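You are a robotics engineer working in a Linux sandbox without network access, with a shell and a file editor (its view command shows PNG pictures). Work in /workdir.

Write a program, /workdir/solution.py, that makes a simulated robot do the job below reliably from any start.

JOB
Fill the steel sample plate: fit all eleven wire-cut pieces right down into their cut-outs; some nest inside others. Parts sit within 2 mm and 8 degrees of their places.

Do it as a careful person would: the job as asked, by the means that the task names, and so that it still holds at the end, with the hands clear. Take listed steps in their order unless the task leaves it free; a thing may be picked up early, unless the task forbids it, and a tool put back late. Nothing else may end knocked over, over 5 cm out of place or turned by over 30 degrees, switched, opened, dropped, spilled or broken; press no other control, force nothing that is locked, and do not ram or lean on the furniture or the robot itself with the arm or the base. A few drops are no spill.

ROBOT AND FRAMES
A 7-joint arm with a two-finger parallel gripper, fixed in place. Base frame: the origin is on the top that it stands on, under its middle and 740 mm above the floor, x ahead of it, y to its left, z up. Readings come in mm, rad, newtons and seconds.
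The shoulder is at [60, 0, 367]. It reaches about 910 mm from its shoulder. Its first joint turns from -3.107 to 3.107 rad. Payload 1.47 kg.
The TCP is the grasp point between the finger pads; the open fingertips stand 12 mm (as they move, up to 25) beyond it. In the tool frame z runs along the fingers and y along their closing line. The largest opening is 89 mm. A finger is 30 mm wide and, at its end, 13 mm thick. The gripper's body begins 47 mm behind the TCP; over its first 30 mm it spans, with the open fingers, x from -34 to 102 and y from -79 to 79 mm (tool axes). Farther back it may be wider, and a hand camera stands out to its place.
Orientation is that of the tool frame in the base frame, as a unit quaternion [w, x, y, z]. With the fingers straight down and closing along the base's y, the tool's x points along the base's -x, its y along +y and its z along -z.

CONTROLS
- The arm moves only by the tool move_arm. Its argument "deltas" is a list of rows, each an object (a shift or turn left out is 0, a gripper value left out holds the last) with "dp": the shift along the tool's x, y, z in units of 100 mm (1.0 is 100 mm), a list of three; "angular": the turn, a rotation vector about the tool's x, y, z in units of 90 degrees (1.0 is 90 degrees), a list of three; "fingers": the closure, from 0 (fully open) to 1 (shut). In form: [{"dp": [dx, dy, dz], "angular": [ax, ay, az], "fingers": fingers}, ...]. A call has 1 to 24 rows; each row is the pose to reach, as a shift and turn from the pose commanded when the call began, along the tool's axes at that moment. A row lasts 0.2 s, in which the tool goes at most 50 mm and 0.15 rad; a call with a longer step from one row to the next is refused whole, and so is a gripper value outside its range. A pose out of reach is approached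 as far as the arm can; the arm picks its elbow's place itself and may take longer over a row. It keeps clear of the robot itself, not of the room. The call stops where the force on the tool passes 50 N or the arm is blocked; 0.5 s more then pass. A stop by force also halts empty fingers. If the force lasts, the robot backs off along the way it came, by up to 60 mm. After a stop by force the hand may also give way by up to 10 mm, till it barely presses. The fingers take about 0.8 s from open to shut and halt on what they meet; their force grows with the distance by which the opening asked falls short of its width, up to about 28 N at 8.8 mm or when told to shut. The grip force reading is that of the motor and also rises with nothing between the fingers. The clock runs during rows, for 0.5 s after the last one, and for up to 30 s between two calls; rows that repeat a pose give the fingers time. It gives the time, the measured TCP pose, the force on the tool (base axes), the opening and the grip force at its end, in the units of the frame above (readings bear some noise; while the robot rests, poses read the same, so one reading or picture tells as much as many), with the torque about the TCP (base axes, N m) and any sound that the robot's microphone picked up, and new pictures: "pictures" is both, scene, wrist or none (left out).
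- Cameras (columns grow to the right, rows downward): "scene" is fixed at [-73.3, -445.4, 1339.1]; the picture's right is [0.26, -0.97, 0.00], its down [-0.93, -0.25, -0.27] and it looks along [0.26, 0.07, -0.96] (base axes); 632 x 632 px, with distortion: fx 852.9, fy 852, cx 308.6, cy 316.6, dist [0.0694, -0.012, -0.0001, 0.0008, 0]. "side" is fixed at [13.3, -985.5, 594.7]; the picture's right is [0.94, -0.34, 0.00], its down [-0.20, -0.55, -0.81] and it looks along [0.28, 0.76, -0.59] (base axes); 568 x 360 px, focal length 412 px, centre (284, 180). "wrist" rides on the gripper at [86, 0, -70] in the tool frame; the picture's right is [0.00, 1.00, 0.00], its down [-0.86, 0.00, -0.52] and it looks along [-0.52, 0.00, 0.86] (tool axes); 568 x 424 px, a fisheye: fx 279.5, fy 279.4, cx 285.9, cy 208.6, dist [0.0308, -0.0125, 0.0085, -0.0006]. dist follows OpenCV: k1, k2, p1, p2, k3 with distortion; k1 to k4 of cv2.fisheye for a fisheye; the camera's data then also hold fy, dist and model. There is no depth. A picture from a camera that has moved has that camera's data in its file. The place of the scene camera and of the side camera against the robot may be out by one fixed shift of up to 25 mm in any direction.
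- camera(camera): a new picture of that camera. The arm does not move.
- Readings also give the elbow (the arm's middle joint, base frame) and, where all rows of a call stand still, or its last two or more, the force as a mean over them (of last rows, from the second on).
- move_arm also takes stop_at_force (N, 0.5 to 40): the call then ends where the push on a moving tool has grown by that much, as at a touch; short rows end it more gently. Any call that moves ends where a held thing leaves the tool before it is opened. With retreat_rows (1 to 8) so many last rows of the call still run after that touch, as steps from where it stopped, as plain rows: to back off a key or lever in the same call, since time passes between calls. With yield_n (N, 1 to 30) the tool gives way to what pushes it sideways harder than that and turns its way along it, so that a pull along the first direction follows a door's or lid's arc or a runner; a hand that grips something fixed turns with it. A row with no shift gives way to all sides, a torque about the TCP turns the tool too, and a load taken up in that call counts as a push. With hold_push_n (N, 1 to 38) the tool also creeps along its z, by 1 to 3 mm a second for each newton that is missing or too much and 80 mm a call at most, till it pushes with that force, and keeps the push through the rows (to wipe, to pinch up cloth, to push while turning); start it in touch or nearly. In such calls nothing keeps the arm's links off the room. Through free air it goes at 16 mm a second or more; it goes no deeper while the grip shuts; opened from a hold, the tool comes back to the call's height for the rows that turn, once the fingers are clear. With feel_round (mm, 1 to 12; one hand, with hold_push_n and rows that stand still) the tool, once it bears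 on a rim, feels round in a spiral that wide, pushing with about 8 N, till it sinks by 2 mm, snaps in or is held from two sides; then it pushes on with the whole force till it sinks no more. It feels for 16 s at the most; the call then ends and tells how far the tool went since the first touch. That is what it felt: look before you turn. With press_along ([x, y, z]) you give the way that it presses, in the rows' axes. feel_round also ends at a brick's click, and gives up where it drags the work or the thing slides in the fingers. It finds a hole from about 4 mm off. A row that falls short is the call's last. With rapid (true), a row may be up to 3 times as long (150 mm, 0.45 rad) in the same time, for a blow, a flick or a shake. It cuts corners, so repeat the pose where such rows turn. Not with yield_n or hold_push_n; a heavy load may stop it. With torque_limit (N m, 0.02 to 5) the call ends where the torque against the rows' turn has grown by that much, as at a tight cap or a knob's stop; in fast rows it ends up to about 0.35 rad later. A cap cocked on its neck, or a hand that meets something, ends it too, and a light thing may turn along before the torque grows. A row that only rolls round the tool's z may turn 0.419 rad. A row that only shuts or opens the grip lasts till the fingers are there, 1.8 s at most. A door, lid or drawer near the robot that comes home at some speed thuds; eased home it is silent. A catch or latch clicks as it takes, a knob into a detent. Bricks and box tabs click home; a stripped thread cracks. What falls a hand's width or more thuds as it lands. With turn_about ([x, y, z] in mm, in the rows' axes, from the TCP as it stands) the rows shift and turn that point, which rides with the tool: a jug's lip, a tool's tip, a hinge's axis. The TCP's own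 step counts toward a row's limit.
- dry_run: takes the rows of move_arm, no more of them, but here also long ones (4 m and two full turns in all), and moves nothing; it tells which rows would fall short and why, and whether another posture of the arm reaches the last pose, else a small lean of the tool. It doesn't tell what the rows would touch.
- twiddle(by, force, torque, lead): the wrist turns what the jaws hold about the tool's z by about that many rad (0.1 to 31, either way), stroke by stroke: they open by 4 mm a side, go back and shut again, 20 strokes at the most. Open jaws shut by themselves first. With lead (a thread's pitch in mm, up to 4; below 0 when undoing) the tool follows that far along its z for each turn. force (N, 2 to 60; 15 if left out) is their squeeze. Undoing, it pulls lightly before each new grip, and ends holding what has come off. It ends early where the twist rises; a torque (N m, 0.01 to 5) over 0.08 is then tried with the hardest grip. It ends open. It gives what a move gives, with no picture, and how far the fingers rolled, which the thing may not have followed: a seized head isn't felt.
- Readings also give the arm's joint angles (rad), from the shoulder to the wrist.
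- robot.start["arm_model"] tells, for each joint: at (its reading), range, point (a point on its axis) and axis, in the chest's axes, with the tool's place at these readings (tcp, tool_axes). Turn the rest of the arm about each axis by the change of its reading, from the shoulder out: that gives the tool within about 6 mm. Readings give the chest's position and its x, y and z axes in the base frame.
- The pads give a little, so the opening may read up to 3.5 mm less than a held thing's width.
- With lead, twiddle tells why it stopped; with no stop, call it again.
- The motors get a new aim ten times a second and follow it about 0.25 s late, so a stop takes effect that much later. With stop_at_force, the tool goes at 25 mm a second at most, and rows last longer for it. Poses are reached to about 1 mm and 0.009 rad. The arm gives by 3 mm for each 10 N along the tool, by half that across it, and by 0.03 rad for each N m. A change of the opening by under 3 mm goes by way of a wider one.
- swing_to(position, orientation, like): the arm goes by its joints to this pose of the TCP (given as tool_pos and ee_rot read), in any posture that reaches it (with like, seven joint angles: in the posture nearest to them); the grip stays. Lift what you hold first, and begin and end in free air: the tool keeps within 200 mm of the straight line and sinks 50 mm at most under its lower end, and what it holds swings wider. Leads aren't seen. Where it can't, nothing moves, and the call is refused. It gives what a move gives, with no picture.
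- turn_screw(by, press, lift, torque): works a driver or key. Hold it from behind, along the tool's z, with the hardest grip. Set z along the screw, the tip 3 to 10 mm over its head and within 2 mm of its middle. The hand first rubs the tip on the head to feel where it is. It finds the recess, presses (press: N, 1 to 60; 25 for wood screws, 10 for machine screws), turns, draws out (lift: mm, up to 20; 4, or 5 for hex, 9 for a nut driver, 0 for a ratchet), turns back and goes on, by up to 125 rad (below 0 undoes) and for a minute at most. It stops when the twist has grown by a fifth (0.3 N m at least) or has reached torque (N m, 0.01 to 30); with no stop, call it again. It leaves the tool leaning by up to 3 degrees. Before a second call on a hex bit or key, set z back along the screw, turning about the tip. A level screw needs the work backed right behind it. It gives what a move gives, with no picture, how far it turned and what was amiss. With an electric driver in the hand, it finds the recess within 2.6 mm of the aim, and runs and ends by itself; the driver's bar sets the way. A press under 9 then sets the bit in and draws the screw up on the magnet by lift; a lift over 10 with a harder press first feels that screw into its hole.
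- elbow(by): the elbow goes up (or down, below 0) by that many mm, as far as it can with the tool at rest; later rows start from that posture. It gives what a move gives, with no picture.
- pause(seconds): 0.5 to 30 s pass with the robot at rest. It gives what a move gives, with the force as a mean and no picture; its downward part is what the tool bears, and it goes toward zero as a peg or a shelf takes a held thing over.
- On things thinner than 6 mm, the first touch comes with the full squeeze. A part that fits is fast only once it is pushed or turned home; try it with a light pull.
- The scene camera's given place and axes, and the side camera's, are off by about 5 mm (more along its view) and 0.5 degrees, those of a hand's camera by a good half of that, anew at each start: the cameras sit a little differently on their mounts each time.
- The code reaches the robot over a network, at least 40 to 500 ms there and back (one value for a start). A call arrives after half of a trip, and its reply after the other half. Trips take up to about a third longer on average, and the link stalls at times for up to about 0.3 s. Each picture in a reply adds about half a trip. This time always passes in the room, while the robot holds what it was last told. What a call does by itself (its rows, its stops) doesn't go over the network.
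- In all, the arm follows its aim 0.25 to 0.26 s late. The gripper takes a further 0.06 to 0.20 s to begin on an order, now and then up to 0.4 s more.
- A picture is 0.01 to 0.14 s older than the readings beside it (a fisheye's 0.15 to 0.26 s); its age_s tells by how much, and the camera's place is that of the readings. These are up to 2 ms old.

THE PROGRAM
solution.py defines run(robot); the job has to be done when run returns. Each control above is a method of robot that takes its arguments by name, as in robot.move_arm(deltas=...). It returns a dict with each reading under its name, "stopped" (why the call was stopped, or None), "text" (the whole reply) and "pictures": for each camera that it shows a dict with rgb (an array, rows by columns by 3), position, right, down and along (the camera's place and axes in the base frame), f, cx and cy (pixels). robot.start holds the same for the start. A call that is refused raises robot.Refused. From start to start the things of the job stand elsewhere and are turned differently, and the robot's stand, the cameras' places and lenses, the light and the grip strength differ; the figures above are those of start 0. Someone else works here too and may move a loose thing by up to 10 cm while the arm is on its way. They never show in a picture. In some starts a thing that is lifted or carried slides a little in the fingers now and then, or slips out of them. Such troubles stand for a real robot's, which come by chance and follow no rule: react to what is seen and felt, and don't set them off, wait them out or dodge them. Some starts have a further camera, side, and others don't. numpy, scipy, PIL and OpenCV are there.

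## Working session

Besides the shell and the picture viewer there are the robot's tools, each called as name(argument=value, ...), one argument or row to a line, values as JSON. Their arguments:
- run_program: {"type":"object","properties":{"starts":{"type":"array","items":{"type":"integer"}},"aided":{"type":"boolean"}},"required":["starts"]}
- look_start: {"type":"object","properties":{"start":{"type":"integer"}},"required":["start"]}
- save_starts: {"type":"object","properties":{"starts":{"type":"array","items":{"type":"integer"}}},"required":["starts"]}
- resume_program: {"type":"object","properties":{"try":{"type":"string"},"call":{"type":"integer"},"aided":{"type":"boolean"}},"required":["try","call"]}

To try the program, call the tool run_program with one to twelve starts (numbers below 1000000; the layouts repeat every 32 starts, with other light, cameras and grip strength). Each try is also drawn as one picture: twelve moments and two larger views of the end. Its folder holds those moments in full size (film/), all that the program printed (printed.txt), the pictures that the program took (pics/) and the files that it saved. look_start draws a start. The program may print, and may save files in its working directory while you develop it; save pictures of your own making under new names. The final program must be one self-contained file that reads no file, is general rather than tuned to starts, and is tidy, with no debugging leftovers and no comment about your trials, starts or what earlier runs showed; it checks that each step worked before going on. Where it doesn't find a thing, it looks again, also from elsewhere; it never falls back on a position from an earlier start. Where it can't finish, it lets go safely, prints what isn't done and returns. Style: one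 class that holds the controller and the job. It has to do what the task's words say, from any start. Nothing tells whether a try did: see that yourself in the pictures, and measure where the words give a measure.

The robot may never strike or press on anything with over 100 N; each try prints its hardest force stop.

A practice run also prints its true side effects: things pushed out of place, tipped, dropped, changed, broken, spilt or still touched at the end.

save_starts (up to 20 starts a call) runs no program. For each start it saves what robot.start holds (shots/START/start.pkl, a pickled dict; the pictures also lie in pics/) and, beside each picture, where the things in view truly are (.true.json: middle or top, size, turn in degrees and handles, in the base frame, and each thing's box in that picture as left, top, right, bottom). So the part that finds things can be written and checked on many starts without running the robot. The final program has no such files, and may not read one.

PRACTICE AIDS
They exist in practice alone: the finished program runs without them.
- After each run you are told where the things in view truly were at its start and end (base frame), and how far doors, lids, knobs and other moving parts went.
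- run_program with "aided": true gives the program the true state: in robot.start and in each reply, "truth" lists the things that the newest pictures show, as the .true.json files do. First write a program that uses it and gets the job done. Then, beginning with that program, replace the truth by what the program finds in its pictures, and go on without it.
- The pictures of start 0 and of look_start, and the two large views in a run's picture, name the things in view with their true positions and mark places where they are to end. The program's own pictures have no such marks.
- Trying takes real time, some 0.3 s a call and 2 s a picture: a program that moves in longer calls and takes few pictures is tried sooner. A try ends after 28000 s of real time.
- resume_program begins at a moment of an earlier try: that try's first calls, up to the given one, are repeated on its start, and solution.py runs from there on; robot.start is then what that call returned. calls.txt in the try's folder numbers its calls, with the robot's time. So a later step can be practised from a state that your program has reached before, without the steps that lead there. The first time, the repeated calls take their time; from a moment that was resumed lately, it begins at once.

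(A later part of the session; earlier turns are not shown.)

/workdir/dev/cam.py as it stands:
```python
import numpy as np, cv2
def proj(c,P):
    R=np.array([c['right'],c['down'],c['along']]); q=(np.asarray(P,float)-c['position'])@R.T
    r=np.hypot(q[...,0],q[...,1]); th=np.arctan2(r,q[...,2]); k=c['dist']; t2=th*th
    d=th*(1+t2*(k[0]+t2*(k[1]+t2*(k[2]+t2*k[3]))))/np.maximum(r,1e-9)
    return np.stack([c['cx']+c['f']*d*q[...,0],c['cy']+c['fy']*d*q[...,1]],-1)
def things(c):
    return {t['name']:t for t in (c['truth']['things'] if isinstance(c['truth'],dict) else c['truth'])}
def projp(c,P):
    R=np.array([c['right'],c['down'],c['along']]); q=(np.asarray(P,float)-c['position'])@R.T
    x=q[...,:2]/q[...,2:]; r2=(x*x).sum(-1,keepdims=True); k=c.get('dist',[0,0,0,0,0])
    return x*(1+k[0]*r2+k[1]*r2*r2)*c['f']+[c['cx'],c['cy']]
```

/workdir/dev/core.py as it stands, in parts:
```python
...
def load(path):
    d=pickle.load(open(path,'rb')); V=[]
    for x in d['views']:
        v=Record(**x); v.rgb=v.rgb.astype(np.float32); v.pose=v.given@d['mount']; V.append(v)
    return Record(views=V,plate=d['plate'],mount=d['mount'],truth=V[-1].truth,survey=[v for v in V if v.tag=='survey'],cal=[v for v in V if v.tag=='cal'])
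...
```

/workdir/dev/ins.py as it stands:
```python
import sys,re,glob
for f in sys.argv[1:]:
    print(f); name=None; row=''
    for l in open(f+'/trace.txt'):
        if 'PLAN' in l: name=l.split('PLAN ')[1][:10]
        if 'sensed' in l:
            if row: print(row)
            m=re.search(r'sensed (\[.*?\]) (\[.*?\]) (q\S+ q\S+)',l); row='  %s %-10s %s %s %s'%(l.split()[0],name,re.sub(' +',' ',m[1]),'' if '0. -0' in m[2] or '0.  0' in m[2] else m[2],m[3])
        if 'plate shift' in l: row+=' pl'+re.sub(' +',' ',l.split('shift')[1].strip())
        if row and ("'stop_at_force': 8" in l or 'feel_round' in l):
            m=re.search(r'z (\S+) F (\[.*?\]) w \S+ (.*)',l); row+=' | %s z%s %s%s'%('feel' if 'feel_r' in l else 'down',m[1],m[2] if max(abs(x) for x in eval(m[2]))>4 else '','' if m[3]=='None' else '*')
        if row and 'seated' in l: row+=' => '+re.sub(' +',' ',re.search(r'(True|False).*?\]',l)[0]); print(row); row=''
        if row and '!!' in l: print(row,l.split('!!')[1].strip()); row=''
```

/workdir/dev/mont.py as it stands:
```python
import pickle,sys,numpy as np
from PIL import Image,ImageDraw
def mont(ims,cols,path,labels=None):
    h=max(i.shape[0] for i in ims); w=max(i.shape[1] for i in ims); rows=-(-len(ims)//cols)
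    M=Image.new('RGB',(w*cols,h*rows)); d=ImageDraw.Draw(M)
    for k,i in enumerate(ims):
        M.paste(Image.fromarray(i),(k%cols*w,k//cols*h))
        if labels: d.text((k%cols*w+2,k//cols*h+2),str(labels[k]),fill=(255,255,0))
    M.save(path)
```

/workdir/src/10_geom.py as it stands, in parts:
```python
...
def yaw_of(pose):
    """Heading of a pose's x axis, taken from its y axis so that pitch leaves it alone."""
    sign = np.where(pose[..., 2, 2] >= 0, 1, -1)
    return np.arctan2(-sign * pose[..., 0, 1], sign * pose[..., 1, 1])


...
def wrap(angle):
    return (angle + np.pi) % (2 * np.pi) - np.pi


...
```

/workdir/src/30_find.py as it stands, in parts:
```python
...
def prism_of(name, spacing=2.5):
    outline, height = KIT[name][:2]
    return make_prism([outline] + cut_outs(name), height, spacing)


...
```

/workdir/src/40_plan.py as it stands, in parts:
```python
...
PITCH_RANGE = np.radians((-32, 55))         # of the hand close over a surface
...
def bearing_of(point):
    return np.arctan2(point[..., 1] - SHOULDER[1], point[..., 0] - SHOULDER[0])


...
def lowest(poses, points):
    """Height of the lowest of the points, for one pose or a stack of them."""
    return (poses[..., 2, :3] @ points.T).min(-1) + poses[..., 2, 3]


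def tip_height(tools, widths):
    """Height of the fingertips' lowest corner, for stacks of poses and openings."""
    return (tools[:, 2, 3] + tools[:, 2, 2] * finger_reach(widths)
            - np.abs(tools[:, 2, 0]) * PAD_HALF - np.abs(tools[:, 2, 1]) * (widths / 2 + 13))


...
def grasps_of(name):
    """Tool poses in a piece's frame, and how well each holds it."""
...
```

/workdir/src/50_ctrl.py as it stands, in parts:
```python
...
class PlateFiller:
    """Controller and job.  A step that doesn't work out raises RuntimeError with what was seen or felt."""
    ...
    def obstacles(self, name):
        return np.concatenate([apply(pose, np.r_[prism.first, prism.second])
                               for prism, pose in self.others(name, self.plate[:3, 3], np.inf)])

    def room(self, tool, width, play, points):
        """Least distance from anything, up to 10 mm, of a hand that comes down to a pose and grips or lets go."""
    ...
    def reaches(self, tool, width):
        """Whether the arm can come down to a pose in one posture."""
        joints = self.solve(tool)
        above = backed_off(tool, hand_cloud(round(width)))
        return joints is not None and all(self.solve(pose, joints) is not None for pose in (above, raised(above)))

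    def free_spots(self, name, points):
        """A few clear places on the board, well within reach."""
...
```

```bash
cd /workdir && grep -v -E "move_arm|plate shift|sensed" runs/010_start11/trace.txt | cut -c1-230 | sed -n 12,130p
```

```text
67 80   note round pin [251.42 447.01   5.74] yaw 143 tilt 90.4 truth [253.0, 447.0, 7.0] yaw 57.0 tilt 90
67 80 recognise 11 astray set()
67 80 PLAN gear seat w50.7 play 8 pick tilt 0 roll -0.3 -> tilt 0 roll -0.4 goal [397.28 309.44  29.  ] yaw -0 tilt 0.0
77 110   picked w 51.0 F 21.7 [ 43.99 401.97  21.  ] yaw 40 tilt 0.0
84 138   let go [397.56 309.76  27.55] yaw -0 tilt 0.6 F [-5.7, 7.2, 5.9]
86 141 !! gear: the hand didn't come up (None)
87 142 seek gear
102 157   note gear [397.82 308.33  31.94] yaw -0 tilt 5.9 truth [398.0, 308.0, 32.0] yaw 45.0 tilt 6
102 157 recognise ['gear'] astray set()
117 178   note gear [397.63 308.4   31.58] yaw -0 tilt 5.8 truth [398.0, 308.0, 32.0] yaw 45.0 tilt 6
117 178 PLAN gear seat w50.7 play 8 pick tilt 6 roll 1.1 -> tilt 0 roll 1.1 goal [397.28 309.44  29.  ] yaw -0 tilt 0.0
127 196   picked w 50.9 F 21.8 [397.7  308.44  31.58] yaw -0 tilt 5.8
134 222   let go [395.65 308.18  26.99] yaw -1 tilt 0.8 F [-7.1, 2.0, 8.6]
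138 226   seated gear False q0.44 [-0.22 -0.42 -0.52] truth [398.0, 308.0, 29.0] yaw 44.0 tilt 0
138 226 !! gear: it doesn't show right down in its cut-out
139 227 seek gear
154 241   note gear [396.94 307.75  29.  ] yaw -1 tilt 0.0 truth [398.0, 308.0, 29.0] yaw 44.0 tilt 0
154 241 recognise ['gear'] astray set()
154 241 PLAN gear seat w50.7 play 8 pick tilt 0 roll 0.4 -> tilt 0 roll 0.4 goal [397.28 309.44  29.  ] yaw -0 tilt 0.0
164 256   picked w 50.9 F 21.5 [396.79 307.61  29.  ] yaw -1 tilt 0.0
171 267   let go [396.73 307.69  28.81] yaw -1 tilt 0.5 F [0.2, 0.1, -1.5]
175 270   seated gear True q0.49 [ 0.22 -0.52  0.69] truth [398.0, 308.0, 29.0] yaw 44.0 tilt 0
190 287   note lobed cam [652.42 360.71  15.51] yaw 96 tilt 14.7 truth [655.0, 364.0, 15.0] yaw -25.0 tilt 15
190 287 PLAN lobed cam stand w47.7 play 8 pick tilt 12 roll -2.2 -> tilt 22 roll -1.6 goal [428.95 169.91  21.  ] yaw 56 tilt 0.0
200 308   picked w 48.1 F 21.5 [652.22 360.61  15.51] yaw 96 tilt 14.7
203 317   let go [428.88 170.53  20.97] yaw 56 tilt 0.3 F [-0.7, 0.6, 0.2]
205 320 seek lobed cam
220 335   note lobed cam [429.65 170.43  21.  ] yaw 56 tilt 0.0 truth [433.0, 172.0, 21.0] yaw -64.0 tilt 0
220 335 recognise ['lobed cam'] astray set()
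220 335 PLAN lobed cam seat w47.7 play 8 pick tilt 0 roll -0.5 -> tilt 0 roll -0.2 goal [329.28 311.52  29.  ] yaw 60 tilt 0.0
228 347   picked w 48.0 F 21.2 [429.42 170.8   21.  ] yaw 56 tilt 0.0
235 372   let go [329.23 312.21  29.02] yaw 59 tilt 0.5 F [0.7, 0.0, 0.5]
239 375   seated lobed cam True q0.80 [-0.04  0.01  1.27] truth [333.0, 312.0, 29.0] yaw -60.0 tilt 0
239 375 PLAN square block seat w46.0 play 8 pick tilt 0 roll 0.6 -> tilt 0 roll 1.0 goal [261.28 309.61  29.  ] yaw 90 tilt 0.0
249 390   picked w 46.1 F 21.6 [556.98 412.11  21.  ] yaw 98 tilt 0.0
256 418   let go [260.94 308.8   28.19] yaw 89 tilt 1.1 F [0.5, 1.0, 9.6]
258 421 !! square block: the hand didn't come up (None)
259 422 seek square block
272 434   note square block [260.75 309.02  29.  ] yaw 0 tilt 0.0 truth [262.0, 309.0, 29.0] yaw 179.0 tilt 0
272 434 recognise ['square block'] astray set()
272 434 PLAN square block seat w46.0 play 8 pick tilt 0 roll 1.0 -> tilt 0 roll 1.0 goal [261.28 309.61  29.  ] yaw -0 tilt 0.0
282 450   picked w 46.0 F 22.1 [260.93 308.56  29.  ] yaw -0 tilt 0.0
288 458   let go [261.16 309.1   29.23] yaw -0 tilt 0.2 F [-0.6, -0.9, 0.4]
292 462   seated square block True q0.79 [-0.01 -0.23  0.23] truth [262.0, 309.0, 29.0] yaw 180.0 tilt 0
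292 462 PLAN star seat w32.4 play 8 pick tilt 0 roll -0.4 -> tilt 0 roll 0.2 goal [404.36 371.43  29.  ] yaw 36 tilt 0.0
302 477   picked w 32.5 F 22.4 [488.31 376.26  21.  ] yaw 66 tilt 0.0
309 491   let go [404.54 370.02  28.79] yaw 35 tilt 0.4 F [-0.3, -0.1, 0.5]
313 495   seated star True q0.53 [ 0.12 -0.17  1.35] truth [406.0, 370.0, 29.0] yaw -37.0 tilt 0
313 495 PLAN tee piece seat w29.0 play 8 pick tilt 0 roll -0.7 -> tilt 0 roll 0.9 goal [354.36 371.49  29.  ] yaw 180 tilt 0.0
323 508   picked w 28.9 F 22.1 [300.22 235.82  21.  ] yaw -94 tilt 0.0
329 519   let go [354.23 370.79  28.86] yaw 180 tilt 0.2 F [-0.4, -0.2, -0.4]
333 523   seated tee piece True q0.81 [ 0.02 -0.25 -0.49] truth [355.0, 370.0, 29.0] yaw 180.0 tilt 0
333 523 PLAN fir tree root seat w32.0 play 8 pick tilt 0 roll -0.0 -> tilt 0 roll -2.2 goal [304.36 371.56  29.  ] yaw 180 tilt 0.0
343 536   picked w 31.4 F 1.0 [476.   244.56  21.  ] yaw 31 tilt 0.0
344 538 !! fir tree root: it slipped out of the fingers
345 539 seek fir tree root
358 552   note fir tree root [503.32 248.6   20.75] yaw -172 tilt 90.2 truth [504.0, 249.0, 21.0] yaw 99.0 tilt 90
358 552 recognise ['fir tree root'] astray set()
373 572   note fir tree root [503.35 248.8   20.96] yaw -172 tilt 90.4 truth [504.0, 249.0, 21.0] yaw 99.0 tilt 90
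373 572 PLAN fir tree root turn w22.0 play 8 pick tilt 3 roll -1.2 -> tilt 3 roll 0.8 goal [488.93 209.94  20.96] yaw 72 tilt 90.4
383 589   picked w 22.4 F 0.2 [503.2  249.51  20.96] yaw -172 tilt 90.4
384 590 !! fir tree root: it slipped out of the fingers
385 591 seek fir tree root
400 606   note fir tree root [505.59 255.14  20.99] yaw -161 tilt 90.3 truth [506.0, 255.0, 21.0] yaw 110.0 tilt 90
400 606 recognise ['fir tree root'] astray set()
415 632   note fir tree root [505.56 255.03  20.73] yaw -160 tilt 90.1 truth [506.0, 255.0, 21.0] yaw 110.0 tilt 90
415 632 PLAN fir tree root turn w22.0 play 8 pick tilt 3 roll -1.4 -> tilt 3 roll 0.8 goal [488.93 209.94  20.92] yaw 72 tilt 90.1
425 648   picked w 22.0 F 22.0 [505.11 255.12  20.73] yaw -160 tilt 90.1
428 658   let go [489.12 209.29  20.54] yaw -108 tilt 90.0 F [-0.4, 0.2, 0.3]
430 660 seek fir tree root
443 672   note fir tree root [488.73 209.81  20.72] yaw -108 tilt 89.6 truth [490.0, 210.0, 21.0] yaw -18.0 tilt 90
443 672 recognise ['fir tree root'] astray set()
458 697   note fir tree root [488.67 209.63  20.6 ] yaw -108 tilt 89.9 truth [490.0, 210.0, 21.0] yaw -18.0 tilt 90
458 697 PLAN fir tree root turn w22.0 play 8 pick tilt 3 roll 0.8 -> tilt 3 roll 0.8 goal [488.93 209.94  20.93] yaw -108 tilt 89.9
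468 713   picked w 21.9 F 21.8 [488.91 209.53  20.6 ] yaw -108 tilt 89.9
471 719   let go [489.64 209.32  20.4 ] yaw -108 tilt 89.8 F [1.5, 0.2, -0.2]
473 722 seek fir tree root
486 734   note fir tree root [489.27 209.58  20.55] yaw -109 tilt 89.4 truth [490.0, 210.0, 21.0] yaw -18.0 tilt 90
486 734 recognise ['fir tree root'] astray set()
501 758   note fir tree root [489.36 209.7   20.77] yaw 71 tilt 90.2 truth [490.0, 210.0, 21.0] yaw -18.0 tilt 90
501 758 PLAN fir tree root turn w22.0 play 8 pick tilt 3 roll 0.8 -> tilt 3 roll 0.8 goal [488.93 209.94  20.93] yaw 72 tilt 90.2
511 776   picked w 22.0 F 21.5 [489.74 209.64  20.77] yaw 71 tilt 90.2
514 782   let go [489.43 210.02  20.76] yaw 72 tilt 90.1 F [0.0, -0.3, -0.6]
516 785 seek fir tree root
529 797   note fir tree root [488.92 210.51  20.81] yaw -108 tilt 89.8 truth [490.0, 210.0, 21.0] yaw -18.0 tilt 90
529 797 recognise ['fir tree root'] astray set()
544 822   note fir tree root [488.93 210.3   20.6 ] yaw -108 tilt 89.3 truth [490.0, 210.0, 21.0] yaw -18.0 tilt 90
544 822 PLAN fir tree root turn w22.0 play 8 pick tilt 3 roll 0.8 -> tilt 3 roll 0.8 goal [488.93 209.94  21.06] yaw -108 tilt 89.3
554 840   picked w 21.7 F 21.8 [488.96 210.31  20.6 ] yaw -108 tilt 89.3
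557 846   let go [489.17 210.21  20.7 ] yaw -108 tilt 89.4 F [0.2, 1.0, 0.9]
559 849 PLAN flatted disc seat w22.0 play 8 pick tilt 0 roll -1.0 -> tilt 0 roll -2.1 goal [254.36 373.62  29.  ] yaw 180 tilt 0.0
569 863   picked w 21.9 F 21.7 [554.21 143.1   21.  ] yaw 75 tilt 0.0
573 870 !! flatted disc: it doesn't sit in the fingers as it was gripped
577 881   let go [553.72 142.48  20.79] yaw 75 tilt 0.1 F [0.0, -0.1, -0.4]
579 883 seek flatted disc
594 899   note flatted disc [554.   143.07  21.  ] yaw 75 tilt 0.0 truth [552.0, 144.0, 21.0] yaw 75.0 tilt 0
594 899 recognise ['flatted disc'] astray {'fir tree root'}
594 899 PLAN flatted disc seat w22.0 play 8 pick tilt 0 roll -1.0 -> tilt 0 roll -2.1 goal [254.36 373.62  29.  ] yaw 180 tilt 0.0
602 910   picked w 22.0 F 22.2 [554.03 142.93  21.  ] yaw 77 tilt 0.0
606 918 !! flatted disc: it doesn't sit in the fingers as it was gripped
610 928   let go [554.45 143.37  21.19] yaw 77 tilt 0.1 F [-0.5, -0.4, 0.0]
612 931 seek flatted disc
627 946   note flatted disc [554.25 143.07  21.  ] yaw 77 tilt 0.0 truth [552.0, 144.0, 21.0] yaw 77.0 tilt 0
627 946 recognise ['flatted disc'] astray {'fir tree root'}
627 946 PLAN flatted disc seat w22.0 play 8 pick tilt 0 roll -1.1 -> tilt 0 roll -2.1 goal [254.36 373.62  29.  ] yaw 180 tilt 0.0
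635 958   picked w 21.9 F 21.3 [554.12 143.36  21.  ] yaw 78 tilt 0.0
641 969   let go [253.95 372.81  29.12] yaw 180 tilt 0.2 F [1.1, -0.3, 1.3]
645 973   seated flatted disc True q0.62 [ 0.01 -0.11 -0.4 ] truth [255.0, 370.0, 29.0] yaw 180.0 tilt 0
645 973 PLAN octagon sleeve seat w26.8 play 8 pick tilt 0 roll 0.2 -> tilt 0 roll -0.0 goal [397.28 309.44  34.  ] yaw -0 tilt 0.0
655 988   picked w 27.1 F 21.8 [136.19 256.65  26.  ] yaw 18 tilt 0.0
656 990 !! octagon sleeve: it slipped out of the fingers
657 991 seek octagon sleeve
670 1004   note octagon sleeve [210.99 260.56  24.07] yaw 43 tilt 89.7 truth [212.0, 260.0, 24.0] yaw -46.0 tilt 90
670 1004 recognise ['octagon sleeve'] astray {'fir tree root'}
681 1046   note octagon sleeve [210.42 259.67  23.46] yaw 43 tilt 88.9 truth [212.0, 260.0, 24.0] yaw -46.0 tilt 90
681 1046 PLAN octagon sleeve turn w26.8 play 8 pick tilt 1 roll 0.3 -> tilt 1 roll 0.0 goal [308.94 189.85  23.71] yaw 36 tilt 88.9
691 1065   picked w 26.6 F 21.8 [210.76 259.78  23.46] yaw 43 tilt 88.9
694 1072   let go [308.71 190.79  23.59] yaw 36 tilt 88.9 F [1.4, -0.2, -0.2]
696 1074 seek octagon sleeve
```

```bash
cd /workdir && grep -v -E "move_arm|plate shift|sensed|seated" runs/010_start0/trace.txt | cut -c1-200 | grep -E "PLAN|!!|note fir|seek|recog" | sed -n 1,90p
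```

```text
67 89 recognise 11 astray {'fir tree root'}
67 89 PLAN gear seat w50.7 play 8 pick tilt 0 roll -0.0 -> tilt 0 roll 0.2 goal [ 310.56 -398.22   29.  ] yaw -45 tilt 0.0
86 155 !! gear: the hand didn't come up (None)
87 156 seek gear
100 170 recognise ['gear'] astray {'fir tree root'}
100 170 PLAN gear seat w50.7 play 8 pick tilt 0 roll 0.2 -> tilt 0 roll 0.2 goal [ 310.56 -398.22   29.  ] yaw 0 tilt 0.0
121 201 !! gear: it doesn't show right down in its cut-out
122 203 seek gear
135 217 recognise ['gear'] astray {'fir tree root'}
135 217 PLAN gear seat w50.7 play 8 pick tilt 0 roll 0.2 -> tilt 0 roll 0.2 goal [ 310.56 -398.22   29.  ] yaw 0 tilt 0.0
156 249 !! gear: it doesn't show right down in its cut-out
157 250 seek gear
170 264 recognise ['gear'] astray {'fir tree root'}
170 264 PLAN gear seat w50.7 play 8 pick tilt 0 roll 0.2 -> tilt 0 roll 0.2 goal [ 310.56 -398.22   29.  ] yaw 0 tilt 0.0
191 296 !! gear: it doesn't show right down in its cut-out
192 297 seek gear
205 312 recognise ['gear'] astray {'fir tree root'}
205 312 PLAN gear seat w50.7 play 8 pick tilt 0 roll 0.2 -> tilt 0 roll 0.2 goal [ 310.56 -398.22   29.  ] yaw 0 tilt 0.0
226 344 !! gear: it doesn't show right down in its cut-out
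227 346 seek gear
240 360 recognise ['gear'] astray {'fir tree root'}
240 360 PLAN gear seat w50.7 play 8 pick tilt 0 roll 0.2 -> tilt 0 roll 0.2 goal [ 310.56 -398.22   29.  ] yaw 0 tilt 0.0
261 392 PLAN lobed cam seat w47.7 play 8 pick tilt 0 roll -0.4 -> tilt 0 roll -0.4 goal [ 312.26 -330.21   29.  ] yaw 90 tilt 0.0
279 422 !! lobed cam: it doesn't show right down in its cut-out
280 423 seek lobed cam
295 440 recognise ['lobed cam'] astray {'fir tree root'}
295 440 PLAN lobed cam seat w47.7 play 8 pick tilt 0 roll 0.6 -> tilt 0 roll 0.6 goal [ 312.26 -330.21   29.  ] yaw 90 tilt 0.0
315 469 PLAN square block seat w46.0 play 8 pick tilt 0 roll -0.4 -> tilt 0 roll -0.8 goal [ 309.95 -262.22   29.  ] yaw 90 tilt 0.0
351 535 PLAN star seat w32.4 play 8 pick tilt 23 roll -0.1 -> tilt 0 roll -0.6 goal [ 372.6  -404.94   29.  ] yaw 18 tilt 0.0
370 568 !! star: it doesn't show right down in its cut-out
371 570 seek star
386 587 recognise ['star'] astray {'fir tree root'}
386 587 PLAN star seat w32.4 play 8 pick tilt 0 roll 0.0 -> tilt 0 roll 0.0 goal [ 372.6  -404.94   29.  ] yaw 18 tilt 0.0
404 612 !! star: it doesn't show right down in its cut-out
405 614 seek star
418 629 recognise ['star'] astray {'fir tree root'}
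418 629 PLAN star seat w32.4 play 8 pick tilt 0 roll 0.0 -> tilt 0 roll 0.0 goal [ 372.6  -404.94   29.  ] yaw 18 tilt 0.0
436 656 !! star: it doesn't show right down in its cut-out
437 657 seek star
450 671 recognise ['star'] astray {'fir tree root'}
450 671 PLAN star seat w32.4 play 8 pick tilt 0 roll 0.0 -> tilt 0 roll 0.0 goal [ 372.6  -404.94   29.  ] yaw 18 tilt 0.0
469 701 PLAN tee piece seat w29.0 play 8 pick tilt 0 roll 1.3 -> tilt 0 roll 0.7 goal [ 372.37 -354.94   29.  ] yaw 90 tilt 0.0
490 734 seek fir tree root
531 781 recognise 6 astray {'fir tree root'}
578 867 recognise 6 astray {'cross', 'octagon sleeve', 'fir tree root'}
578 867 !! fir tree root: it wasn't found
579 899 seek fir tree root
620 949   note fir tree root [ 253.53 -659.2    10.54] yaw -82 tilt 88.6 truth [252.0, -659.0, 11.0] yaw 9.0 tilt 90
620 949 recognise 6 astray set()
635 987   note fir tree root [ 253.13 -659.15   10.96] yaw -80 tilt 89.9 truth [252.0, -659.0, 11.0] yaw 9.0 tilt 90
635 987 PLAN fir tree root turn w22.0 play 8 pick tilt 7 roll -1.5 -> tilt 7 roll 0.8 goal [ 190.8  -430.63   20.91] yaw 153 tilt 89.9
650 1020 seek fir tree root
663 1034   note fir tree root [ 190.69 -431.77   20.06] yaw -27 tilt 90.1 truth [191.0, -430.0, 21.0] yaw -117.0 tilt 90
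663 1034 recognise ['fir tree root'] astray set()
678 1054   note fir tree root [ 191.04 -431.43   20.07] yaw 154 tilt 89.9 truth [191.0, -430.0, 21.0] yaw -117.0 tilt 90
678 1054 PLAN fir tree root turn w22.0 play 8 pick tilt 2 roll 0.8 -> tilt 2 roll 0.8 goal [ 190.8  -430.63   21.34] yaw 153 tilt 89.9
693 1081 seek fir tree root
706 1095 recognise ['fir tree root'] astray {'fir tree root'}
747 1146   note fir tree root [ 192.12 -429.6    20.76] yaw -28 tilt 90.1 truth [191.0, -428.0, 21.0] yaw -117.0 tilt 90
747 1146 recognise 6 astray set()
762 1184   note fir tree root [ 191.1  -430.16   20.05] yaw -26 tilt 90.2 truth [191.0, -428.0, 21.0] yaw -117.0 tilt 90
762 1184 PLAN fir tree root turn w22.0 play 8 pick tilt 0 roll 0.8 -> tilt 0 roll 0.8 goal [ 190.72 -430.39   21.51] yaw -27 tilt 90.2
777 1212 seek fir tree root
790 1226   note fir tree root [ 190.68 -429.48   19.56] yaw 154 tilt 90.0 truth [191.0, -427.0, 21.0] yaw -117.0 tilt 90
790 1226 recognise ['fir tree root'] astray set()
805 1246   note fir tree root [ 192.02 -427.36   20.86] yaw 153 tilt 89.9 truth [191.0, -427.0, 21.0] yaw -117.0 tilt 90
805 1246 PLAN fir tree root turn w22.0 play 8 pick tilt 3 roll 0.8 -> tilt 3 roll 0.8 goal [ 190.72 -430.39   20.89] yaw 153 tilt 89.9
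820 1274 seek fir tree root
833 1288   note fir tree root [ 190.71 -431.27   20.74] yaw -27 tilt 90.3 truth [190.0, -431.0, 21.0] yaw -117.0 tilt 90
833 1288 recognise ['fir tree root'] astray set()
848 1308   note fir tree root [ 189.42 -433.42   19.37] yaw 154 tilt 89.4 truth [190.0, -431.0, 21.0] yaw -117.0 tilt 90
848 1308 PLAN fir tree root turn w22.0 play 8 pick tilt 1 roll 0.7 -> tilt 1 roll 0.8 goal [ 190.72 -430.39   21.62] yaw 153 tilt 89.4
863 1337 PLAN flatted disc seat w22.0 play 8 pick tilt 0 roll 0.3 -> tilt 0 roll 0.9 goal [ 373.92 -254.93   29.  ] yaw 90 tilt 0.0
875 1355 !! flatted disc: it doesn't sit in the fingers as it was gripped
881 1368 seek flatted disc
894 1383 recognise ['flatted disc'] astray {'fir tree root'}
894 1383 PLAN flatted disc seat w22.0 play 8 pick tilt 0 roll 0.3 -> tilt 0 roll 0.9 goal [ 373.92 -254.93   29.  ] yaw 90 tilt 0.0
905 1398 !! flatted disc: it slipped out of the fingers
906 1400 seek flatted disc
919 1414 recognise ['flatted disc'] astray {'fir tree root'}
919 1414 PLAN flatted disc seat w22.0 play 8 pick tilt 0 roll 0.3 -> tilt 0 roll 0.9 goal [ 373.92 -254.93   29.  ] yaw 90 tilt 0.0
940 1456 PLAN octagon sleeve seat w26.8 play 8 pick tilt 0 roll 0.2 -> tilt 0 roll 0.6 goal [ 310.56 -398.22   34.  ] yaw 0 tilt 0.0
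961 1490 PLAN hexagon stand w20.8 play 8 pick tilt 12 roll -0.0 -> tilt 12 roll 0.0 goal [ 190.45 -290.39   26.  ] yaw 24 tilt 0.0
976 1520 seek hexagon
987 1532 recognise ['hexagon'] astray {'fir tree root'}
987 1532 PLAN hexagon seat w20.8 play 8 pick tilt 0 roll -0.0 -> tilt 0 roll 0.1 goal [ 312.26 -330.21   34.  ] yaw 30 tilt 0.0
1005 1560 PLAN cross seat w25.5 play 8 pick tilt 1 roll -0.7 -> tilt 0 roll -0.0 goal [ 309.95 -262.22   34.  ] yaw -180 tilt 0.0
1015 1575 !! cross: it slipped out of the fingers
1016 1576 !! n.py", line 1270, in run
```

```bash
cd /workdir && cat >> dev/core.py <<'EOF'
START=pickle.load(open('/workdir/shots/0/start.pkl','rb'))
class R0: start=START; Refused=KeyError
def unpack(d):
    v=Record(**d); v.rgb=cv2.imdecode(d['rgb'],1).astype(np.float32); v.valid=cv2.imdecode(d['valid'],0); v.maps={}; return v
def saved(run,tag=None,name=None):
    return [e for e in pickle.load(open(f'/workdir/runs/{run}/saved.pkl','rb')) if (tag is None or e['tag']==tag) and (name is None or e['name']==name)]
def restore(e):
    c=PlateFiller(R0); c.poses=dict(e['poses']); c.astray=set(e['astray']); c.seated=set(e['seated']); c.plate=e['plate']; c.board=e['board']; c.fixtures=e['fixtures']
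    return c,[unpack(v) for v in e['views']]
def ps(P): return '%s yaw %.0f tilt %.1f'%(P[:3,3],np.degrees(yaw_of(P)),np.degrees(np.arccos(np.clip(P[2,2],-1,1))))
EOF
cat > dev/t9.py <<'EOF'
from core import *
for name in ('octagon sleeve','fir tree root'):
  E=saved('010_start11','plan',name)
  for e in E[1:4]:
    c,_=restore(e); piece=c.poses[name]; grasps=grasps_of(name); points=c.obstacles(name)
    print(name,ps(piece),'top',piece[:3,2],'bearing',np.degrees(bearing_of(piece[:3,3])),'top rel',np.degrees(wrap(np.arctan2(piece[1,2],piece[0,2])-bearing_of(piece[:3,3]))))
    tools, corners = piece @ grasps.poses, prism_of(name).corners
    usable = ((tools[:, 2, 2] < -0.5) & (np.abs(tools[:, 2, 1]) < 0.53) & (tip_height(tools, grasps.width) > lowest(piece, corners) + 1))
    unr=np.abs(grasps.pitch - np.clip(grasps.pitch, *PITCH_RANGE))
    ok=(unr<.25)&(tip_height(grasps.poses, grasps.width) > corners[:, 2].min() + 2)
    A=usable&ok
    print(usable.sum(),ok.sum(),A.sum())
    for p in np.unique(grasps.pitch[A]):
        K=np.flatnonzero(A&(grasps.pitch==p)); 
        rooms=[c.room(tools[k],grasps.width[k],4,points) for k in K]
        k=K[np.argmax(rooms)]
        goals=c.goals(name,'stand',grasps.poses[k],c.free_spots(name,points))
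        print('  pitch %.0f'%np.degrees(p),len(K),'room %.1f'%max(rooms),'reach',c.reaches(tools[k],grasps.width[k]),'goal room %.1f'%max(c.room(g@grasps.poses[k],grasps.width[k],4,points) for g in goals),sum(c.reaches(g@grasps.poses[k],grasps.width[k]) for g in goals))
EOF
cd dev && export OMP_NUM_THREADS=1 OPENBLAS_NUM_THREADS=1 && python3 t9.py
```

```text
octagon sleeve [210.42 259.67  23.46] yaw 43 tilt 88.9 top [-0.72 -0.69  0.02] bearing 59.91682218790746 top rel 163.96413160213197
2296 14672 149
  pitch -45 23 room -16.0 reach False goal room 8.6 35
  pitch -32 26 room -16.7 reach False goal room 10.0 35
  pitch 32 26 room -16.7 reach False goal room 10.0 17
  pitch 45 23 room -14.0 reach False goal room 4.3 0
  pitch 55 24 room -16.5 reach False goal room 5.6 0
  pitch 65 27 room -17.4 reach False goal room 10.0 0
octagon sleeve [308.94 190.72  23.83] yaw 37 tilt 89.5 top [-0.8  -0.6   0.01] bearing 37.45650831919384 top rel 179.44768760711864
2364 14672 136
  pitch -45 20 room 10.0 reach False goal room 10.0 35
  pitch -32 24 room -2.7 reach False goal room 8.1 35
  pitch 32 24 room -8.7 reach False goal room 8.1 14
  pitch 45 20 room 9.1 reach False goal room 9.6 8
  pitch 55 23 room 10.0 reach False goal room 4.7 6
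  pitch 65 25 room 10.0 reach False goal room 10.0 6
octagon sleeve [308.68 190.41  23.62] yaw 37 tilt 89.4 top [-0.79 -0.61  0.01] bearing 37.44154470937821 top rel 179.97162700442337
2366 14672 137
  pitch -45 20 room 10.0 reach False goal room 10.0 35
  pitch -32 24 room -2.5 reach False goal room 8.1 35
  pitch 32 24 room -8.7 reach False goal room 8.1 14
  pitch 45 20 room 10.0 reach False goal room 9.6 8
  pitch 55 23 room 10.0 reach False goal room 4.7 6
  pitch 65 26 room 10.0 reach False goal room 10.0 6
fir tree root [503.35 248.8   20.96] yaw -172 tilt 90.4 top [ 0.99  0.15 -0.01] bearing 29.29980973527893 top rel -20.715552278337263
1408 6826 0
fir tree root [505.56 255.03  20.73] yaw -160 tilt 90.1 top [ 0.94  0.34 -0.  ] bearing 29.785613758920782 top rel -9.925852861968387
1418 6826 0
fir tree root [488.67 209.63  20.6 ] yaw -108 tilt 89.9 top [-0.31 -0.95  0.  ] bearing 26.059734160666828 top rel -134.18495793365543
1420 6826 0
```

```bash
cd /workdir && cat dev/exp2.py; head -c 5000 runs/011_start20/printed.txt; ls runs/011_start20
```

```text
np.set_printoptions(precision=2,suppress=True,linewidth=250)
def run(robot):
    c=PlateFiller(robot); c.calibrate(); c.survey(80); out=open('exp.txt','w'); rng=np.random.default_rng(int(abs(c.plate[1,3])))
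    def log(*a): print(*a,file=out,flush=True)
    def still(n,**k):
        c.take(robot.move_arm(deltas=[{}]*n,**k)); c.aim=c.tool()
    for name in ('gear','star','flatted disc','square block'):
      try:
        if name in c.astray: continue
        if tilt_of(c.poses[name])>0.02: c.inspect(name)
        p=c.plan(name)
        if not p or p.step!='seat': continue
        c.pick(p); local=inverse(c.plate)@p.goal; c.travel(backed_off(p.goal@c.held.grasp,c.load()))
        for k in range(13):
            c.move(shifted(c.plate@local@c.held.grasp,17*UP),step=4)
            v=c.look(); g0=inverse(c.held.grasp); c.sense_grasp(v); old=c.plate@local
            c.plate=fit_pose(PLATE,c.plate,[v],(4,3,2),FLAT,c.others(None,old[:3,3])[1:]).pose; seat=c.plate@local
            log('      plate',seat[:2,3]-old[:2,3],'%.2f'%np.degrees(wrap(yaw_of(seat)-yaw_of(old))),'grasp',inverse(c.held.grasp)[:3,3]-g0[:3,3])
            off=np.r_[rng.normal(0,.4,2),0]; tw=rng.normal(0,.3); m='ABCD'[k%4] if k<12 else 'D'
            tool=shifted(seat,off)@make_pose(turn=(0,0,np.radians(tw)))@c.held.grasp; ideal=seat@c.held.grasp
            def st(): 
                X=c.tool()@inverse(c.held.grasp); return '%s r%s F%s T%s %s'%(X[:3,3]-seat[:3,3],np.degrees(turn_of(X@inverse(seat))),c.reading['wrist_force'],c.reading['wrist_torque'],str(c.reading['stopped'])[:50])
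            c.move(shifted(tool,13*UP),step=3); t0=c.reading['t']
            c.move(shifted(tool,-3*UP),step=1.5,stop_at_force=15 if m=='A' else 6)
            log(name,m,'off',off[:2],'%.1f'%tw,'IN ' if c.tool()[2,3]<tool[2,3]+1.5 else 'rim',st())
            if c.tool()[2,3]>tool[2,3]+1.5 and m!='A':
                if m=='B': still(10,hold_push_n=10,yield_n=1)
                if m=='C': still(10,hold_push_n=10)
                if m=='D': still(3,hold_push_n=10,feel_round=2)
                log('   ->',m,'IN ' if c.tool()[2,3]<tool[2,3]+1.5 else 'rim','%.1fs'%(c.reading['t']-t0),st(),'|',c.reading['text'].split('\n')[-1][:150])
            if k<12: c.move(shifted(c.aim,UP*(tool[2,3]+13-c.aim[2,3])),step=4)
        c.let_go(); c.poses[name]=seat; c.seated.add(name)
      except RuntimeError as e:
        log(name,e); c.astray.add(name)
        try:
            c.move(shifted(c.tool(),UP*1)); 
        except RuntimeError: pass
        if c.held: c.let_go()
        c.move(shifted(c.aim,UP*50))
calls.txt
exp.txt
film
film.png
pics
printed.txt
solution.py
```

```bash
cd /workdir && python3 dev/ins.py runs/010_start1 runs/010_start4 | cut -c1-250; grep -h -i -E "left|stopped" runs/010_start*/trace.txt | grep -o -E "w [0-9.]+ .*" | sed -E 's/[-0-9.]+/N/g' | sort | uniq -c | sort -rn | head
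```

```text
runs/010_start1
  79 gear seat  [ 0.14 0.06 -0. ]  q0.77 q0.81 pl[0.17 0.14] q0.70 | down z57.7 * | feel z56.6 * => True q0.71 [ 0.1 -0.17 0.07]
  111 lobed cam  [ 1.75 0.14 -1.47] [ 0.    0.74 -0.  ] q0.63 q0.81 pl[-0.11 -0.2 ] q0.73 | down z54.1 * | feel z52.8 [5.8, 5.2, -1.1] lobed cam: the hand didn't come up (None)
  144 lobed cam  [ 1.62 0.17 -1.48] [0.   0.98 0.  ] q0.63 q0.82 pl[-0.03 -0.11] q0.74 | down z53.9 * | feel z53.0 * => True q0.86 [-0.04 0.09 0.65]
  163 square blo [0.03 0.08 6.06] [ 0.   -0.15  0.  ] q0.30 q0.76 pl[ 0.02 -0.17] q0.67 | down z59.6 * => True q0.83 [-0.12 -0.03 0.14]
  196 star seat  [-0.24 -0.06 -0. ]  q0.61 q0.69 pl[0.53 0.05] q0.61 | down z65.1 * | feel z54.2 * => True q0.75 [-0.01 0.03 0.57]
  215 tee piece  [0.46 0.28 0. ]  q0.81 q0.82 pl[0.35 0.31] q0.67 | down z56.0 [-2.4, -0.3, 5.1] => True q0.87 [-0.04 -0. -0.93]
  259 fir tree r [-0.13 0.23 -0. ]  q0.58 q0.65 pl[ 0.13 -0.13] q0.68 | down z55.8 * => True q0.63 [-0.11 -0.01 -0.29]
  308 flatted di [0.51 0.3 2.47] [ 0.    0.64 -0.  ] q0.34 q0.51 pl[-0.01 -0.11] q0.74 | down z68.2 * | feel z57.9 * => True q0.63 [-0.01 -0.01 -0.55]
  329 octagon sl [ 0.14 0.02 -0. ]  q0.80 q0.84 pl[ 0.26 -0.17] q0.66 | down z67.2 * => True q0.77 [ 0.05 -0.03 -0.29]
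  349 hexagon se [ 0.37 -0. -0. ] [0. 0. 0.] q0.78 q0.78 pl[ 0.21 -0.11] q0.81 | down z66.8 * => True q0.60 [ 0.03 -0.01 0.37]
  369 cross seat [ 0.15 -0.05 -0. ]  q0.66 q0.69 pl[-0.17 0.39] q0.61 | down z66.4 * => True q0.74 [-0.03 0.04 0.06]
  387 round pin  [ 0.26 -0.34 -0. ] [0. 0. 0.] q0.68 q0.70 pl[ 0.38 -0.3 ] q0.69 | down z106.9 * | feel z75.6 * => True q0.58 [-0.01 0.01 -0.12]
runs/010_start4
  81 gear seat  [-0.24 -0.2 -0. ]  q0.73 q0.79 pl[-0.34 -0.18] q0.69 | down z63.5 * | feel z54.0 * => True q0.69 [-0.04 0.17 0.44]
  135 lobed cam  [ 0.02 -0.14 -0. ]  q0.75 q0.87 pl[-0.06 -0.14] q0.75 | down z54.0 * => True q0.82 [ 0.03 -0.04 0.82]
  155 square blo [ 0.14 -0.21 -0. ]  q0.74 q0.79 pl[ 0.06 -0.41] q0.63 | down z53.9 * => True q0.82 [-0.01 -0.02 0.11]
  188 star seat  [ 0.07 -0.33 -0. ]  q0.62 q0.71 pl[ 0.84 -0.07] q0.63 | down z64.7 * | feel z55.1 * => True q0.72 [-0.01 -0.08 0.39]
  235 tee piece  [ 0.14 -0.29 0. ]  q0.78 q0.80 pl[-0.17 -0.08] q0.66 | down z56.8 * => True q0.85 [ 0. -0.01 -0.54]
  277 fir tree r [ 0.37 -0.27 0. ]  q0.79 q0.80 pl[-0.09 -0.21] q0.75 | down z54.9 * => True q0.83 [-0.06 -0.01 -0.55]
  318 flatted di [-0.31 -0.28 -0. ]  q0.48 q0.48 pl[ 0.15 -0.15] q0.81 | down z65.1 * | feel z55.9 * => True q0.62 [-0.13 -0. 0.28]
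  380 octagon sl [ 0.15 -0.2 -0. ] [0. 0. 0.] q0.87 q0.91 pl[ 0.31 -0.06] q0.66 | down z65.4 * => True q0.84 [0.01 0.06 0.01]
  400 hexagon se [ 3.07 -0.26 0. ]  q0.54 q0.68 pl[ 0.09 -0.27] q0.78 | down z91.4 * | feel z68.9 * => True q0.60 [ 0.02 -0.03 0.43]
  421 cross seat [ 0.31 -0.19 -0. ]  q0.76 q0.77 pl[ 0.23 -0.41] q0.60 | down z65.7 * => True q0.71 [ 0.04 -0.04 1.01]
  439 round pin  [0.81 0.05 0. ]  q0.65 q0.67 pl[ 0.15 -0.24] q0.68 | down z77.9  | down z77.8 * => True q0.54 [-0. 0.02 1.09]
     70 w N stopped in row N: the force on the tool changed by as much as was asked; the commanded pose now lies on the row's line, as far along as the tool got
     22 w N stopped in row N: it sank and bears again, or is held from two sides; the commanded pose is now the measured one
      7 w N stopped in row N: the held thing left the tool; the commanded pose is now the measured one
```

```bash
cd /workdir && grep -h -A1 -E " D off" runs/011_start{20,7}/exp.txt | grep -v plate | cut -c1-260 | head -50; grep -h -B3 -A4 "didn't come up" runs/010_start11/trace.txt | cut -c1-250 | head -24; sed -n 80,87p runs/010_start11/calls.txt | cut -c1-400
```

```text
gear D off [ 0.56 -0.2 ] -0.2 rim [ 0.1  -0.17  9.07] r[-0.11  0.08  0.07] F[0.1, 1.1, -2.0] T[0.03, 0.02, 0.03] stopped in row 5: the force on the tool changed by
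   -> D IN  19.6s [-0.08 -0.39 -0.24] r[-0.15 -0.86 -0.26] F[3.1, -4.6, 9.0] T[0.06, -0.03, 0.01] None | chest axes: [[1.0, 0.0, 0.0001], [0.0, 1.0, 0.0001], [-0.0001, -0.0001, 1.0]]
--
gear D off [-0.4  -0.52] 0.0 IN  [-0.5  -0.91 -0.41] r[ 0.12  0.13 -0.27] F[-0.1, 0.7, -1.8] T[0.02, 0.04, 0.02] stopped in row 11: the force on the tool changed b
--
gear D off [0.08 0.35] 0.1 rim [-0.47 -0.54  9.14] r[ 0.03 -0.01 -0.08] F[1.5, -0.4, -2.1] T[0.01, -0.03, -0.01] stopped in row 6: the force on the tool changed by
   -> D IN  19.9s [-0.06 -0.69 -0.66] r[-0.04 -0.26  0.97] F[2.8, -1.9, 8.5] T[-0.06, 0.11, -0.22] None | chest axes: [[1.0, 0.0, 0.0001], [0.0, 1.0, 0.0001], [-0.0001, -0.0001, 1.0]]
--
gear D off [ 0.69 -0.05] 0.1 rim [ 0.57 -0.39  9.36] r[ 0.1   0.24 -0.11] F[0.4, 0.0, -1.3] T[-0.02, -0.01, 0.0] stopped in row 5: the force on the tool changed by
   -> D IN  4.9s [-0.44 -0.92 -0.54] r[-0.17 -0.17  0.14] F[-0.3, 0.6, -1.9] T[0.01, 0.0, -0.01] stopped in row 3: it sank and bears again, or is h | stopped in row 3: it sank and bears again, or is held from two sides; the commanded pose is now the measured o
--
star D off [ 0.52 -0.02] 0.0 rim [-0.08 -0.43  8.63] r[0.04 0.11 0.05] F[0.0, -1.2, -1.0] T[-0.01, 0.02, 0.04] stopped in row 4: the force on the tool changed by
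   -> D IN  4.4s [-0.76 -0.99  0.03] r[-0.08 -0.12  0.21] F[0.1, 0.7, 1.0] T[0.01, 0.0, 0.01] stopped in row 3: it sank and bears again, or is h | stopped in row 3: it sank and bears again, or is held from two sides; the commanded pose is now the measured one
--
star D off [-0.62  0.06] 0.5 IN  [-0.43 -0.75  0.01] r[-0.15 -0.02  0.4 ] F[1.6, -0.4, 0.5] T[0.04, -0.03, -0.01] stopped in row 11: the force on the tool changed b
--
star D off [-0.17  0.02] -0.2 rim [0.35 0.2  9.3 ] r[0.04 0.11 0.01] F[0.5, 0.0, -0.3] T[0.03, 0.0, -0.02] stopped in row 5: the force on the tool changed by
   -> D IN  4.8s [-0.19 -0.28 -0.01] r[0.1  0.02 0.17] F[0.5, -0.4, 1.1] T[-0.05, 0.0, 0.0] stopped in row 3: it sank and bears again, or is h | stopped in row 3: it sank and bears again, or is held from two sides; the commanded pose is now the measured one
--
star D off [ 0.53 -0.67] 0.2 rim [ 0.2  -0.13  9.09] r[-0.4  -0.07  0.08] F[-0.3, -0.5, 0.3] T[-0.01, -0.01, -0.01] stopped in row 6: the force on the tool changed by
   -> D IN  5.0s [-0.46 -0.71 -0.16] r[ 0.08 -0.14  0.15] F[-0.4, 0.4, 1.0] T[-0.03, 0.02, 0.01] stopped in row 3: it sank and bears again, or is h | stopped in row 3: it sank and bears again, or is held from two sides; the commanded pose is now the measured o
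--
square block D off [0.65 0.73] 0.1 rim [ 0.01  1.69 10.13] r[ 0.11 -0.21  0.44] F[-0.3, 0.1, 0.6] T[-0.02, 0.03, 0.0] stopped in row 4: the force on the tool changed by
   -> D IN  5.9s [ 0.01 -0.89 -0.07] r[-0.34 -0.21  0.55] F[0.8, -1.2, 0.2] T[0.03, -0.05, 0.02] stopped in row 3: it sank and bears again, or is h | stopped in row 3: it sank and bears again, or is held from two sides; the commanded pose is now the measured o
--
square block D off [-0.05  0.12] -0.4 rim [-0.18 -0.24  8.46] r[-0.34  0.36 -0.41] F[0.4, -1.9, 1.5] T[-0.06, 0.02, 0.02] stopped in row 5: the force on the tool changed by
   -> D IN  4.8s [ 0.01 -0.95 -0.33] r[-0.11 -0.1  -0.29] F[0.4, 0.6, 1.1] T[-0.02, -0.04, -0.01] stopped in row 3: it sank and bears again, or is h | stopped in row 3: it sank and bears again, or is held from two sides; the commanded pose is now the measured 
--
square block D off [-0.43 -0.13] 0.1 IN  [-0.22 -0.43 -0.26] r[-0.   -0.1   0.23] F[-0.2, -0.8, 0.5] T[-0.02, 0.02, -0.01] stopped in row 11: the force on the tool changed b
square block D off [-0.03 -0.86] 0.3 IN  [ 0.16 -1.01 -0.35] r[-0.   -0.1   0.25] F[-0.3, 0.2, 0.2] T[-0.02, 0.01, -0.04] stopped in row 11: the force on the tool changed b
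--
star D off [ 0.09 -0.4 ] 0.0 rim [ 1.13 -0.34  9.86] r[ 0.35 -0.41  0.29] F[-0.4, 0.0, -0.3] T[-0.02, -0.01, 0.0] stopped in row 3: the force on the tool changed by
   -> D IN  5.9s [-1.22 -0.16 -0.3 ] r[-0.59 -0.32  0.18] F[0.6, 0.0, 1.0] T[0.01, 0.01, -0.01] stopped in row 3: it sank and bears again, or is h | stopped in row 3: it sank and bears again, or is held from two sides; the commanded pose is now the measured on
--
star D off [ 0.16 -0.58] 0.1 rim [ 0.84 -0.61  9.44] r[-0.12 -0.37  0.17] F[1.1, 0.6, -0.2] T[-0.03, -0.01, -0.01] stopped in row 5: the force on the tool changed by
   -> D IN  5.8s [-1.39 -0.49 -0.77] r[ 0.11 -0.33 -0.08] F[0.9, 0.4, 0.3] T[-0.02, -0.01, -0.01] stopped in row 3: it sank and bears again, or is h | stopped in row 3: it sank and bears again, or is held from two sides; the commanded pose is now the measured 
--
star D off [-0.21  0.27] 0.1 rim [-0.25  0.97  9.02] r[0.04 0.12 0.27] F[-0.7, 0.3, 0.1] T[-0.03, -0.05, -0.01] stopped in row 4: the force on the tool changed by
   -> D IN  6.9s [-1.9  -0.73 -1.49] r[ 0.37  0.18 -0.31] F[0.1, 0.7, 1.0] T[0.03, -0.01, 0.02] stopped in row 3: it sank and bears again, or is h | stopped in row 3: it sank and bears again, or is held from two sides; the commanded pose is now the measured on
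--
star D off [0.24 0.47] 0.4 rim [0.9  0.04 8.59] r[-0.04 -0.12  0.17] F[0.8, 0.9, 0.6] T[0.0, 0.03, -0.02] stopped in row 5: the force on the tool changed by
   -> D IN  7.4s [-2.23 -0.78 -1.83] r[-0.33 -0.51  0.04] F[-0.1, -0.2, -0.9] T[0.05, -0.02, 0.01] stopped in row 3: it sank and bears again, or is h | stopped in row 3: it sank and bears again, or is held from two sides; the commanded pose is now the measured
--
square block D off [0.85 0.07] 0.1 rim [0.48 0.03 8.96] r[-0.06  0.   -0.15] F[-0.6, -0.6, -0.5] T[0.01, -0.01, -0.01] stopped in row 5: the force on the tool changed by
   -> D IN  4.6s [-0.62 -0.45 -0.43] r[ 0.42  0.   -0.15] F[-1.7, 0.8, 0.7] T[0.01, 0.01, -0.02] stopped in row 3: it sank and bears again, or is h | stopped in row 3: it sank and bears again, or is held from two sides; the commanded pose is now the measured o
--
square block D off [-0.45  0.34] 0.3 rim [-0.66  0.47  8.91] r[-0.06 -0.32  0.33] F[-0.8, -1.1, 0.3] T[-0.02, 0.0, 0.0] stopped in row 5: the force on the tool changed by
   -> D IN  4.7s [-0.93 -0.38 -0.79] r[ 0.26 -0.16  0.34] F[-0.8, 0.0, 0.5] T[-0.02, -0.02, 0.0] stopped in row 3: it sank and bears again, or is h | stopped in row 3: it sank and bears again, or is held from two sides; the commanded pose is now the measured o
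--
square block D off [-0.32  0.74] -0.2 IN  [-0.47  0.2   0.81] r[-0.02 -0.24 -0.21] F[-0.4, -1.0, -0.2] T[-0.02, 0.04, -0.03] stopped in row 11: the force on the tool changed b
83 120     move_arm {'stop_at_force': 8} 11 z 62.8 F [-0.2, 0.4, -1.8] w 51.0 stopped in row 7: the force on the tool changed by as much as was asked; the commanded pose now lies on the row's line, as far along as the tool got
84 138     move_arm {'hold_push_n': 12, 'feel_round': 3} 3 z 52.5 F [-5.7, 7.2, 5.9] w 51.0 None
84 138   let go [397.56 309.76  27.55] yaw -0 tilt 0.6 F [-5.7, 7.2, 5.9]
86 141 !! gear: the hand didn't come up (None)
87 142 seek gear
102 157   note gear [397.82 308.33  31.94] yaw -0 tilt 5.9 truth [398.0, 308.0, 32.0] yaw 45.0 tilt 6
102 157 recognise ['gear'] astray set()
117 178   note gear [397.63 308.4   31.58] yaw -0 tilt 5.8 truth [398.0, 308.0, 32.0] yaw 45.0 tilt 6
--
255 401     move_arm {'stop_at_force': 8} 11 z 63.5 F [0.5, -1.0, -1.1] w 46.1 stopped in row 6: the force on the tool changed by as much as was asked; the commanded pose now lies on the row's line, as far along as the tool got
256 418     move_arm {'hold_push_n': 12, 'feel_round': 3} 3 z 54.5 F [0.5, 1.0, 9.6] w 46.1 None
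256 418   let go [260.94 308.8   28.19] yaw 89 tilt 1.1 F [0.5, 1.0, 9.6]
258 421 !! square block: the hand didn't come up (None)
259 422 seek square block
272 434   note square block [260.75 309.02  29.  ] yaw 0 tilt 0.0 truth [262.0, 309.0, 29.0] yaw 179.0 tilt 0
272 434 recognise ['square block'] astray set()
272 434 PLAN square block seat w46.0 play 8 pick tilt 0 roll 1.0 -> tilt 0 roll 1.0 goal [261.28 309.61  29.  ] yaw -0 tilt 0.0
--
    self.back_off()
    ~~~~~~~~~~~~~^^
  File "solution.py", line 846, in back_off
    raise RuntimeError(f"the hand didn't come up ({self.reading['stopped']})")
RuntimeError: the hand didn't come up (stopped in row 2: the held thing left the tool; the commanded pose is now the measured one)

80 116.9 s pause
81 117.0 s camera
82 118.5 s move_arm
83 120.4 s move_arm
84 138.1 s move_arm
85 139.7 s move_arm
86 140.9 s move_arm
87 141.9 s move_arm
```

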